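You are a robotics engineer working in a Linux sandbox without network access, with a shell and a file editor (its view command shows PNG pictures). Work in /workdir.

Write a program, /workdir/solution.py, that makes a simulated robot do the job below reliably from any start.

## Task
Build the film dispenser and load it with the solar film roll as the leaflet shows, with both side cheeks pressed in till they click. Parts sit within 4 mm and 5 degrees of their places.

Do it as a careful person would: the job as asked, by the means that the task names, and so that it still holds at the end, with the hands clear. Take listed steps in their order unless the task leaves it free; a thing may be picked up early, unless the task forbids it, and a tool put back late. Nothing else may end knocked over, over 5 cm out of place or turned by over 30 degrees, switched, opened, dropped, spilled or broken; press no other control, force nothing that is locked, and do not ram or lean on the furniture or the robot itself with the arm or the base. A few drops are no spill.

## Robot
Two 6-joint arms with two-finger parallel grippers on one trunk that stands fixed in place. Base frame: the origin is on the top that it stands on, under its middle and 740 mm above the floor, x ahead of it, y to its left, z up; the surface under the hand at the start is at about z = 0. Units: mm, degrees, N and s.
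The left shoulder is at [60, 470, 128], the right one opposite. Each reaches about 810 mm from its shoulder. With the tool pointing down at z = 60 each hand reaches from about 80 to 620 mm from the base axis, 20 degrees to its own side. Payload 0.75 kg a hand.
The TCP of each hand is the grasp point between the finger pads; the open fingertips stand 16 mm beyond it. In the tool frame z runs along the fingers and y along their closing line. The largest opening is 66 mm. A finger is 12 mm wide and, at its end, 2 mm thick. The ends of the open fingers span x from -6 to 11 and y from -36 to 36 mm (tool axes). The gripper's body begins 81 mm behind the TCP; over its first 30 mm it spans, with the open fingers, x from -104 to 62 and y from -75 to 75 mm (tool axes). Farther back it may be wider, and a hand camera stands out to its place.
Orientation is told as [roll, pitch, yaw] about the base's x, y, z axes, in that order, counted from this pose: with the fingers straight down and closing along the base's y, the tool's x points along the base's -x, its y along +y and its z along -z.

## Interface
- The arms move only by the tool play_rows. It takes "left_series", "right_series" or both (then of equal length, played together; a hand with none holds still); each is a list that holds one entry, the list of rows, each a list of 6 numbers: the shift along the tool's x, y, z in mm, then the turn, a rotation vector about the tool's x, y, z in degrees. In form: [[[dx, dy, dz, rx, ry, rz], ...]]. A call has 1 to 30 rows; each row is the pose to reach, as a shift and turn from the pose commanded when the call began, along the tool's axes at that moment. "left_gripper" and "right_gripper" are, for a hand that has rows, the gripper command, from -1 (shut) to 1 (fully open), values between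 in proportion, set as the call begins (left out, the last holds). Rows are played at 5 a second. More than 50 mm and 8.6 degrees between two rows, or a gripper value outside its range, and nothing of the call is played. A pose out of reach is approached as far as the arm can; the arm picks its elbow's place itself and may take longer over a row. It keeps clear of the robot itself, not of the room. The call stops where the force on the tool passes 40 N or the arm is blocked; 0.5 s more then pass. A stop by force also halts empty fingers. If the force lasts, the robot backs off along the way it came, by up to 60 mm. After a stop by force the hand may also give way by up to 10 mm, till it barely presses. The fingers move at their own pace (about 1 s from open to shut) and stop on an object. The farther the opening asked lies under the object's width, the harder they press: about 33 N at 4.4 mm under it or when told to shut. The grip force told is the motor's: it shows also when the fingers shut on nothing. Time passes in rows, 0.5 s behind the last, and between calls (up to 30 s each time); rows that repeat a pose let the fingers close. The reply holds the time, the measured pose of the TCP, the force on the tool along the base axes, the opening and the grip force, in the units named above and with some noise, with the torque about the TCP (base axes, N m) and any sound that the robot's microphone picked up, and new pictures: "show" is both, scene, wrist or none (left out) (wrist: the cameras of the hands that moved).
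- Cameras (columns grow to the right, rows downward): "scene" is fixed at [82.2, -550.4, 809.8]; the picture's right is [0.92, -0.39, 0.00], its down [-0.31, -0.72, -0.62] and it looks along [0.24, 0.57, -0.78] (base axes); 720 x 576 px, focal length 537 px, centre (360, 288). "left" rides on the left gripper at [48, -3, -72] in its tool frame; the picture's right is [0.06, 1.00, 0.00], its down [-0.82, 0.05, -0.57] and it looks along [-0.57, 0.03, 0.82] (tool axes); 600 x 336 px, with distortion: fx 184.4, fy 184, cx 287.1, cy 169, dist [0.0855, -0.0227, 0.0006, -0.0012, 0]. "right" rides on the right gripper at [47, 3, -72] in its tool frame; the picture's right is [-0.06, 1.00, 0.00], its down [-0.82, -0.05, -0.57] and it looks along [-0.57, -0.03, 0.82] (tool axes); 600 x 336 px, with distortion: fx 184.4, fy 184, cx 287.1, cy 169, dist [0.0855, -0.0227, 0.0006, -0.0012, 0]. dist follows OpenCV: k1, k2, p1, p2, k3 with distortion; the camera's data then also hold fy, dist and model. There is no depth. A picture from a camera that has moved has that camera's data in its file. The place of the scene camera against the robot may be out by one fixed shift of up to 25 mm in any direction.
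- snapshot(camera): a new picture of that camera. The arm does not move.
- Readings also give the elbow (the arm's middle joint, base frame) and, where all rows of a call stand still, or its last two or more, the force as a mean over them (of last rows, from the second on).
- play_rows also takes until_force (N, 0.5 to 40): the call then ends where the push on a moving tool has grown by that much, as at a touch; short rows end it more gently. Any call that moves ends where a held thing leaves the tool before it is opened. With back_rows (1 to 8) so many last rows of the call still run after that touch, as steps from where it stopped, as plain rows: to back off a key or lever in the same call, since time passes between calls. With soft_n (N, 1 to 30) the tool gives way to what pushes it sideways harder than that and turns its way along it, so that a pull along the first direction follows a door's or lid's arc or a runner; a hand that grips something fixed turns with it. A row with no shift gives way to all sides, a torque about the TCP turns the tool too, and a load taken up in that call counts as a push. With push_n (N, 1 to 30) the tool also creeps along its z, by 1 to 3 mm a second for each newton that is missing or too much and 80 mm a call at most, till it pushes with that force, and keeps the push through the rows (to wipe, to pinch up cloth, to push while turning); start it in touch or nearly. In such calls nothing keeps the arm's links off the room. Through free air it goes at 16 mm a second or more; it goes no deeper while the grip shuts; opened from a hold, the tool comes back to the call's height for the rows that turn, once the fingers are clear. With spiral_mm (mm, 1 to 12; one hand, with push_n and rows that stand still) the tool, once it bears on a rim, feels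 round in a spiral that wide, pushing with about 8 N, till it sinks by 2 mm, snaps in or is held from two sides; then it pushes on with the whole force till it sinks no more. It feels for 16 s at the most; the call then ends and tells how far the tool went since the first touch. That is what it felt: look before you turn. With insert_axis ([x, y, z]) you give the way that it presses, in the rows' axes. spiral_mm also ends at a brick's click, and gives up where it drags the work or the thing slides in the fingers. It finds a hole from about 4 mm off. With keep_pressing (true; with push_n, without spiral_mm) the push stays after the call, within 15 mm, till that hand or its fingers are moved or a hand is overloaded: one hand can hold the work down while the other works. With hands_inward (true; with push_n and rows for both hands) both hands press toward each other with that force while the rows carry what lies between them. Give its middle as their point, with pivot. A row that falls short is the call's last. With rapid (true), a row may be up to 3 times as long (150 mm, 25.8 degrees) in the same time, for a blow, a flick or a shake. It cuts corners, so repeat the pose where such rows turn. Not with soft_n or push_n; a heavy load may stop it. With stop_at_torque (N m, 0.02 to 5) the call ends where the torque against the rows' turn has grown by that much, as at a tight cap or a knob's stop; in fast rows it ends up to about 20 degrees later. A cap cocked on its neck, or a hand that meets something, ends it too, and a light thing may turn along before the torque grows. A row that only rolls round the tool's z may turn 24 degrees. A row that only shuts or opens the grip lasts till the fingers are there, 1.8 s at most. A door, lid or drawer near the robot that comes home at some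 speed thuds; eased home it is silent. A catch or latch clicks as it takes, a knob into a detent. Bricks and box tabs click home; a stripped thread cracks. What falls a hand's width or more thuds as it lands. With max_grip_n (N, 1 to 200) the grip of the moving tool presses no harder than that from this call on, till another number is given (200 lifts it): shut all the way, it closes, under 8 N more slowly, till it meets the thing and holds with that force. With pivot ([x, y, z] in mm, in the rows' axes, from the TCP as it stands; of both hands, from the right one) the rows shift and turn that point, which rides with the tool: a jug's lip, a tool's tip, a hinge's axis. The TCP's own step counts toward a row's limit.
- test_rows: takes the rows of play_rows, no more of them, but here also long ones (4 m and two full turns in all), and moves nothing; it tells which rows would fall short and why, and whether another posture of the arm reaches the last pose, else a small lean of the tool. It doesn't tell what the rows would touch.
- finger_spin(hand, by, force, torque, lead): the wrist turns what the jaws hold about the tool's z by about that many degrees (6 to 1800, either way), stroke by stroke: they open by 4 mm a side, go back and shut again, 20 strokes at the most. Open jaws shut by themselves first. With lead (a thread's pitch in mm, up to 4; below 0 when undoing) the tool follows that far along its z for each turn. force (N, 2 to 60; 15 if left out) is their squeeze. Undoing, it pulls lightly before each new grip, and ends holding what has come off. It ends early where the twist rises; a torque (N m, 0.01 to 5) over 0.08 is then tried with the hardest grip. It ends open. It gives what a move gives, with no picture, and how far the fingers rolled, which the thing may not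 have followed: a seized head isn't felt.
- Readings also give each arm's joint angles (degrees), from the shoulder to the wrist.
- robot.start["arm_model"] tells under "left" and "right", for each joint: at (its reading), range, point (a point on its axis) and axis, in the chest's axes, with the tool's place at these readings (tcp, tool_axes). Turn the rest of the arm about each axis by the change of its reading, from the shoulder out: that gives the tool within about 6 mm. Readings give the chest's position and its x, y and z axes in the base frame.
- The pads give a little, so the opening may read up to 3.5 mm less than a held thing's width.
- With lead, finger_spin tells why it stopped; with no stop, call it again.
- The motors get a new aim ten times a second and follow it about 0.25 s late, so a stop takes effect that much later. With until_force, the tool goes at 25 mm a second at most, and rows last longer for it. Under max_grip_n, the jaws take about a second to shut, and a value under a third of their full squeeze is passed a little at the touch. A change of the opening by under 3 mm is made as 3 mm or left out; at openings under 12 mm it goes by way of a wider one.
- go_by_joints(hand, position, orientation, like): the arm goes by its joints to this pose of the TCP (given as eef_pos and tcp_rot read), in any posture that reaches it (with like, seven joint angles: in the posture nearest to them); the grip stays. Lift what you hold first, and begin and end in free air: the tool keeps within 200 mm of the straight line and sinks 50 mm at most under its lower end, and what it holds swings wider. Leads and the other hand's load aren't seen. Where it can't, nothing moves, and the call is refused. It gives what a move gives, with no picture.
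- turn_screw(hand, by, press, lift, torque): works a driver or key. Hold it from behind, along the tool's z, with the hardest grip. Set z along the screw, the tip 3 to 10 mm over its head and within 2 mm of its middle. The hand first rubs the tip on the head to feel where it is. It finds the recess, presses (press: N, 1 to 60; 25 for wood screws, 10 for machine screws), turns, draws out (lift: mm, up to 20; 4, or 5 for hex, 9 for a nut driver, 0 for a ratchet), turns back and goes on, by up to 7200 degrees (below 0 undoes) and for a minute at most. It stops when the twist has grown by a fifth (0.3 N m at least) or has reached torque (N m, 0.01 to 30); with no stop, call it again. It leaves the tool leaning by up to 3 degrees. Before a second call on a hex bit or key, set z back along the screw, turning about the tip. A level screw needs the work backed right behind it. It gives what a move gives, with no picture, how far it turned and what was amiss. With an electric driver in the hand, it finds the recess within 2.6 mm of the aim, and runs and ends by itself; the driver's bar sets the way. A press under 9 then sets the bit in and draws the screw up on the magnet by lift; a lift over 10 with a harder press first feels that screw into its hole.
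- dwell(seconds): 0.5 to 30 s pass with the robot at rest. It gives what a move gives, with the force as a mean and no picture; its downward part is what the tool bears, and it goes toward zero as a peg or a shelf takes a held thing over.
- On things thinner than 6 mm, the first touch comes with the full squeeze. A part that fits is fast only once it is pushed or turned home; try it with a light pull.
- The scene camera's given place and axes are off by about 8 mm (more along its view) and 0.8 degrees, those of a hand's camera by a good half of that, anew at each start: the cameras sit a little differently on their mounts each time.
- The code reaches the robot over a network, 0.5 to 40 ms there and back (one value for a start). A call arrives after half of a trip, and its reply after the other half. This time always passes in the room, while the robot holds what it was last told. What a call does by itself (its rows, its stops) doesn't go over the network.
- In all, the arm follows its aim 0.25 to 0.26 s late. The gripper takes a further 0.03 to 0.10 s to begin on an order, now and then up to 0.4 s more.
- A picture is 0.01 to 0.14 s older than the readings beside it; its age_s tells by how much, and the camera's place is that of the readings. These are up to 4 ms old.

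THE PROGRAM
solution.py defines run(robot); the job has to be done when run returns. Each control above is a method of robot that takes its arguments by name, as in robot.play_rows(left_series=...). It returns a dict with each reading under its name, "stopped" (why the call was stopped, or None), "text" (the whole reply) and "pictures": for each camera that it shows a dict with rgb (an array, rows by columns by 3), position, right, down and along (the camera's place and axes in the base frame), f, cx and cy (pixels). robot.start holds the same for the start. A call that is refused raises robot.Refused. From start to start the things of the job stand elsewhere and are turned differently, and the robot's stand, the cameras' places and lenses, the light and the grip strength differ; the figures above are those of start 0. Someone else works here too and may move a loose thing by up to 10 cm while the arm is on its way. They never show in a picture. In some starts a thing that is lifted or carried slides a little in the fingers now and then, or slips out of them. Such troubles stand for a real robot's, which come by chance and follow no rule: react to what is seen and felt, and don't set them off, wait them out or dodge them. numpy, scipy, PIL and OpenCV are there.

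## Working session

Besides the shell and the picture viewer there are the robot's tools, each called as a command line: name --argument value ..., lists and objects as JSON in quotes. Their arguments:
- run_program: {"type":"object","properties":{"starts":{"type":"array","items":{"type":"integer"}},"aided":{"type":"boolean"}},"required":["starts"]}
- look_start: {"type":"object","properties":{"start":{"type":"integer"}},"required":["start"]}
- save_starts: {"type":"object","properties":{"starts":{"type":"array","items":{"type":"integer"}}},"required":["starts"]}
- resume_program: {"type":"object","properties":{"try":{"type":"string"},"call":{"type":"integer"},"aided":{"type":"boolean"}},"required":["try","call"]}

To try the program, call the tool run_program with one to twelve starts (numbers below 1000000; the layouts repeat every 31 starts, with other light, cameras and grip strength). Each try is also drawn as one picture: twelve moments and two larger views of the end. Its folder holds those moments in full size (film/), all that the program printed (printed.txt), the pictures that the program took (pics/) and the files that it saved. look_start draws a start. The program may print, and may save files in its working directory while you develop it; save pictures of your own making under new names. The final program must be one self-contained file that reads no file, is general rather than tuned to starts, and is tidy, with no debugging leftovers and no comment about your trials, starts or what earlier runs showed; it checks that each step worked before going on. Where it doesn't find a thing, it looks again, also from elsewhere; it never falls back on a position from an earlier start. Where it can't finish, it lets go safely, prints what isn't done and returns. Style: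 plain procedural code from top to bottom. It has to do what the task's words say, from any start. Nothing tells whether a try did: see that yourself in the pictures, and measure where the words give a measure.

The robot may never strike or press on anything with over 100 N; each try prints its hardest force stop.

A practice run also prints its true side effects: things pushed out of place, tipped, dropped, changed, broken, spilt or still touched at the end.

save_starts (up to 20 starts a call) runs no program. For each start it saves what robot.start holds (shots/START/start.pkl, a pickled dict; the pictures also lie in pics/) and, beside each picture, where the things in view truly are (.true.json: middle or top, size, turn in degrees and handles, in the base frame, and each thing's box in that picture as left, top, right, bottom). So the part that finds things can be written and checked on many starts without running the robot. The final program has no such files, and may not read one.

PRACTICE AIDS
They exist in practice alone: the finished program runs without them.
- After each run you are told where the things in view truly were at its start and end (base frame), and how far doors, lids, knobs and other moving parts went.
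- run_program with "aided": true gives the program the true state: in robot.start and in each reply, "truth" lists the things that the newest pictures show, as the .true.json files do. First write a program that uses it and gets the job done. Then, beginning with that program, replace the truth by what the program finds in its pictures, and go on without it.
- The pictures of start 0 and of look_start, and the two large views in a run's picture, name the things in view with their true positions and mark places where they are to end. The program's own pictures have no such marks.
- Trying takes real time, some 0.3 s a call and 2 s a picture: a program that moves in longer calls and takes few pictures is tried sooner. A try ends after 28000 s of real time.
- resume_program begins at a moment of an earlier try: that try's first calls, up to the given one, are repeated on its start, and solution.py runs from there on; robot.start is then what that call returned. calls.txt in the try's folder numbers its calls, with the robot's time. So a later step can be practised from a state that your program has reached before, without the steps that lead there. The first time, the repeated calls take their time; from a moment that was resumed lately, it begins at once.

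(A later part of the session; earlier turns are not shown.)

```bash
cd /workdir; cat src/7_job.py src/9_run.py
```

```text
# ---------------------------------------------------------------- choosing how to hold a part

BACK_OFF = 70  # from a part, before it is taken and after it is let go


def stance(world, arm, part, pose, grip, rise, width, roll_cost):
    """The easiest way for an arm to hold a part at a pose, and to raise it or to leave it there."""
    rolls = np.arange(-48, 49, 6) if part.kind.round else [0]
    flips, rolls = np.array(list(product((0, 180), rolls))).T
    turns = turn(Z, flips) @ turn(X, rolls)
    tools = pose @ turns @ inv(grip)
    postures = joints_for(arm, np.array([tools, shift(0, 0, rise / 2) @ tools, shift(0, 0, rise) @ tools,
                                         *[pose @ turns @ shift(0, 0, BACK_OFF * k) @ inv(grip) for k in (0.4, 1)]]))
    room = joint_room(postures).min(0)
    fits = np.flatnonzero((room > 0) & (abs(postures - postures[0]).max((0, 2)) < 60))
    if not len(fits):
        return None
    floor = min(0, pose[Z, 3] - part.kind.width / 2) - 2
    gaps = clearance(world, arm, postures[:, fits], part, width, floor, loaded=False).min(0)
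    costs = roll_cost * abs(rolls[fits]) + 2 * np.maximum(9 - room[fits], 0) + 8 * np.maximum(4 - gaps, 0)
    costs[gaps < -2] = np.inf
    best = fits[costs.argmin()]
    return Record(turn=turns[best], postures=postures[:, best], cost=costs.min()) if costs.min() < np.inf else None


def approach_width(kind):
    return min(OPEN, kind.width + 12)


def release_width(kind):
    return min(OPEN, kind.width + 8)


def stance_at_seat(world, arm, part, seat, grip):
    return stance(world, arm, part, world.base.pose @ seat, grip, part.kind.gates[0], release_width(part.kind), 0.7)


def plan_carry(world, part, source, seat):
    """The arm and the grip that serve best both at the source and at the seat."""
    kind, best = part.kind, Record(cost=np.inf)
    grips = sorted((0.7 * abs(lean) + 0.8 * max(-lean, 0) + 0.5 * abs(along), lean, along)
                   for lean, along in product(range(-20, 61, 5), kind.slides))
    for (cost, lean, along), arm in product(grips, world.arms):
        if cost > best.cost:
            break
        cost += sum(14 * (along == old.along) + 8 * (abs(lean - old.lean) < 8)
                    for old in part.failed_plans if old.arm is arm)
        grip = inv(shift(along, 0, 0) @ turn(Y, 180 - lean) @ shift(0, 0, -kind.pinch))
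        take = stance(world, arm, part, source, grip, BACK_OFF, approach_width(kind), 2.0)
        leave = take and stance_at_seat(world, arm, part, seat, grip)
        if leave and cost + take.cost + leave.cost < best.cost:
            best = Record(arm=arm, part=part, seat=seat, lean=lean, along=along, grip=grip, take=take,
                          cost=cost + take.cost + leave.cost)
    return best


def choose_plan(world, kind, seat):
    """The best next carry for a seat. A roller may change hands by way of the spare notches."""
    parts = [part for part in world.parts if part.kind is kind and part.pose is not None]
    plans = [plan_carry(world, part, part.pose, seat) for part in parts]
    if kind.balls is ROLLER_BALLS and min(plan.cost for plan in plans) > 50:
        for part in parts:
            plans.append(plan_carry(world, part, part.pose, SPARE_NOTCHES))
            plans[-1].cost += 30 + plan_carry(world, part, world.base.pose @ SPARE_NOTCHES, seat).cost
    plan = min(plans, key=lambda plan: plan.cost)
    if plan.cost == np.inf:
        raise Trouble(f'no hand can bring the {kind.name} to its seat')
    return plan


# ---------------------------------------------------------------- taking a part

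def holds(arm, kind):
    return abs(arm.width - kind.width + 2) < 4.5


def check_place(world, arm, part):
    """Corrects the pose of a part that is about to be taken, as far as the hand's camera shows it."""
    found, = firm_fit(world, [look(world, arm)], [guess(part.shape, part.pose, part.kind.spread_at_rest)],
                      scenery(world, part))
    report('above', found)
    note('moved', unstep(inv(part.pose) @ found.pose))
    elsewhere = borne_out(found) and norm(found.pose[:3, 3] - part.pose[:3, 3]) > 18
    if elsewhere or found.missing > 1.5 * found.count + 10:
        raise Trouble(f'the {part.kind.name} is not where it was')
    if borne_out(found):
        part.pose = found.pose


def take(world, plan):
    arm, part, kind = plan.arm, plan.part, plan.part.kind

    def over_part(height):
        return part.pose @ plan.take.turn @ shift(0, 0, height) @ inv(plan.grip)

    part.failed_plans.append(plan)
    travel(world, arm, plan.take.postures[-1])
    try:
        settle(world, arm, over_part(BACK_OFF), 2)
        check_place(world, arm, part)
        set_fingers(world, arm, approach_width(kind))
        settle(world, arm, over_part(42), 1.2)
        check_place(world, arm, part)
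        approach(world, arm, over_part(0), 8.5)
        check_place(world, arm, part)
        set_fingers(world, arm, 0)
        note('shut', arm.width, unstep(plan.grip @ inv(part.pose @ plan.take.turn) @ tool_pose(arm)))
        if not holds(arm, kind):
            raise Trouble(f'the fingers missed the {kind.name}')
    except Trouble:
        lose(part)
        raise
    part.failed_plans.pop()
    offset = unstep(inv(plan.grip) @ inv(tool_pose(arm)) @ part.pose @ plan.take.turn) * (1, 0, 1, 0, 1, 0)
    arm.load, arm.grip, arm.source, part.shape = part, plan.grip @ step(offset), tool_pose(arm), kind.shape
    arm.goal, arm.setbacks = plan.seat, 0
    slide(world, arm, shift(0, 0, BACK_OFF) @ tool_pose(arm), 10)


def let_go(world, arm):
    part, arm.load = arm.load, None
    set_fingers(world, arm, release_width(part.kind))
    slide(world, arm, part.pose @ shift(0, 0, BACK_OFF) @ inv(arm.grip), 10)
    set_fingers(world, arm, OPEN)


def put_back(world, arm):
    """Lays the held part down where it was taken from."""
    part = arm.load
    travel(world, arm, joints_for(arm, shift(0, 0, BACK_OFF) @ arm.source))
    with suppress(Trouble):
        approach(world, arm, arm.source)
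    let_go(world, arm)
    lose(part)


# ---------------------------------------------------------------- putting a part into its seat

def sight(world, arm, part, pose, spread):
    """Both hands look at a part and the base. Gives their poses as this arm would have to reach for them."""
    views = [look(world, each) for each in (arm, other_arm(world, arm))]
    found, base = firm_fit(world, views, [guess(part.shape, pose, spread),
                                          guess(world.base.shape, world.base.pose, BASE_SPREAD)],
                           scenery(world, part, world.base))
    report('part', found)
    report('base', base)
    if not borne_out(base):
        lose(world.base)
        raise Trouble('the base is not where it was')
    world.base.pose = flat(base.pose)
    return found, base.pose


def line_up(world, arm, seat, way, height, spread, slack):
    """Brings the held part to a height over its seat. Gives the tool's pose for the seat itself."""
    part = arm.load
    for _ in range(4):
        found, base = sight(world, arm, part, part.pose, spread)
        if not borne_out(found):
            raise Trouble(f'the {part.kind.name} cannot be made out in the hand')
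        arm.grip = inv(tool_pose(arm)) @ found.pose
        over = base @ seat @ shift(0, 0, height) @ way
        miss = unstep(inv(over) @ found.pose)
        note('miss', miss)
        faults = [*miss[:2], miss[5], norm(miss[3 + part.kind.round:5])]
        if norm(np.divide(faults, part.kind.play)) < slack and abs(miss[Z]) < 3 * slack:
            break
        settle(world, arm, over @ inv(arm.grip), 0.4, 8)
    return base @ seat @ way @ inv(arm.grip)


def enter_channel(world, arm, home):
    """The channel is hardly longer than the cheek. So one corner goes in first and finds the end wall."""
    corner, wall = shift(0, -75, -CHEEK_FOOT), END_WALL_TOP - PLATE_TOP
    for along, over_wall, tilt in ((3, 4, 4), (3, -5, 4), (-2.5, -5, 4), (-2.5, -6, 0)):
        cheek = home @ arm.grip @ shift(0, along, wall + over_wall) @ corner @ turn(X, tilt) @ inv(corner)
        approach(world, arm, cheek @ inv(arm.grip))
        note('enter', unstep(inv(cheek) @ tool_pose(arm) @ arm.grip))


def press_home(world, arm, home):
    """Presses a cheek down, harder and harder, until it clicks."""
    q = joints_for(arm, home)
    middle, half = friction_band(arm, q)
    for force in (6, 12, 18, 24, 30, 35):
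        if 'snap' not in world.heard:
            give = give_under(arm, q, (0, 0, -force))
            aim = q - arm.errors[:6] + middle + give + np.clip(give, -half, half)
            play(world, arm, [*np.linspace(arm.aim, aim, 4)[1:], aim, aim, aim])
            note('press', force, unstep(inv(home @ arm.grip) @ tool_pose(arm) @ arm.grip), world.heard)
    play(world, arm, list(np.linspace(arm.aim, at_rest(arm), 5)[1:]))
    if 'snap' not in world.heard:
        raise Trouble('the side cheek did not click')
    arm.load.clicked = True


def put_in(world, arm, seat):
    part, kind = arm.load, arm.load.kind
    leave = stance_at_seat(world, arm, part, seat, arm.grip)
    if not leave:
        raise Trouble(f'the {arm.name} hand cannot bring the {kind.name} to its seat')
    travel(world, arm, leave.postures[2])
    arm.claims = list(leave.postures)
    targets = [guess(kind.shape, world.base.pose @ seat @ shift(0, 0, gate), kind.spread_in_hand) for gate in kind.gates]
    look_at(world, other_arm(world, arm), targets + [guess(world.base.shape, world.base.pose, BASE_SPREAD)],
            scenery(world, part, world.base))
    arm.claims = []
    home = line_up(world, arm, seat, leave.turn, kind.gates[0], kind.spread_in_hand, 1.8)
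    approach(world, arm, shift(0, 0, kind.gates[1]) @ home)
    home = line_up(world, arm, seat, leave.turn, kind.gates[1], (2, *kind.spread_in_hand[1:]), 1)
    world.heard = ''
    if kind is SIDE_CHEEK:
        enter_channel(world, arm, home)
    approach(world, arm, shift(0, 0, -1) @ home)
    note('in', (tool_pose(arm) - home)[:3, 3], world.heard)
    if kind is SIDE_CHEEK:
        press_home(world, arm, home)
    let_go(world, arm)
    lose(part)
    found, base = sight(world, arm, part, world.base.pose @ seat, (1.5, 4, 4, ROUND if kind.round else 2, 2, 2))
    note('seated', unstep(inv(base @ seat) @ found.pose))
    part.pose = world.base.pose @ inv(base) @ found.pose
    if not borne_out(found) or not sits_in(world, part, seat):
        lose(part)
        raise Trouble(f'the {kind.name} was not seen to sit in its seat')


def sits_in(world, part, seat):
    lies, belongs = (apply(pose, part.kind.balls[:, :3]) for pose in (part.pose, world.base.pose @ seat))
    return norm(lies[:, None] - belongs, axis=2).min(1).max() < 7 and (part.kind.round or part.clicked)


# ---------------------------------------------------------------- the job

ATTEMPTS = 12


def withdraw(world):
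    """Takes both hands clear of the work, with whatever they still hold."""
    for arm in sorted(world.arms, key=lambda arm: -tool_pose(arm)[Z, 3]):
        arm.claims = []
        if arm.load and not holds(arm, arm.load.kind):
            lose(arm.load)
            arm.load = None
        if not arm.load and arm.width < OPEN - 3:
            set_fingers(world, arm, arm.width + 8)
        tool = tool_pose(arm)
        if tool[Z, 3] < 170 and (arm.load or arm.width < OPEN - 3 or clearance(world, arm, arm.q) < 15):
            clear = shift(0, 0, 175 - tool[Z, 3]) @ tool if arm.load else tool @ shift(0, 0, -BACK_OFF)
            path = straight_path(arm, tool, clear, 10)
            path = path[np.minimum.accumulate(joint_room(path)) > min(-2, joint_room(arm.q))]
            if len(path):
                follow(world, arm, path)
        if not arm.load and arm.width < OPEN - 3:
            set_fingers(world, arm, OPEN)
        park(world, arm)


def install(world, kind, seat):
    """Brings a part of the kind into the seat, beginning anew after each mishap."""
    parts = [part for part in world.parts if part.kind is kind and part.seat is None]
    for _ in range(ATTEMPTS):
        try:
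            withdraw(world)
            for thing in (world.base, *parts):
                if thing.pose is None:
                    find_again(world, thing)
            for part in parts:
                if sits_in(world, part, seat):
                    part.pose, part.seat = None, seat
                    world.base.shape = join([world.base.shape, placed(kind.shape, seat)])
                    return
            arm = next((arm for arm in world.arms if arm.load), None)
            if arm:
                arm.setbacks += 1
            if arm and arm.setbacks > 2 and kind.round:
                put_back(world, arm)
                continue
            if not arm:
                plan = choose_plan(world, kind, seat)
                note_plan(plan)
                arm = plan.arm
                take(world, plan)
            put_in(world, arm, arm.goal)
        except Trouble as trouble:
            print(f'While fitting the {kind.name}: {trouble}.')
    raise Trouble(f'the {kind.name} could not be fitted')


def run(robot):
    world = new_world(robot)
    try:
        survey(world)
        for kind, seats in STEPS:
            supply = [part.pose[:3, 3] for part in world.parts if part.kind is kind and part.pose is not None]
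            shoulder = SHOULDERS['right' if supply and supply[0][Y] < 0 else 'left']
            for seat in sorted(seats, key=lambda seat: -norm((world.base.pose @ seat)[:3, 3] - shoulder)):
                install(world, kind, seat)
        print('The dispenser is built and loaded.')
    except Trouble as trouble:
        left_over = ', '.join(part.kind.name for part in world.parts if part.seat is None)
        print(f'Giving up, because {trouble}. Not fitted: {left_over}.')
        for arm in world.arms:
            with suppress(Trouble):
                withdraw(world)
                if arm.load:
                    put_back(world, arm)
        with suppress(Trouble):
            withdraw(world)
```

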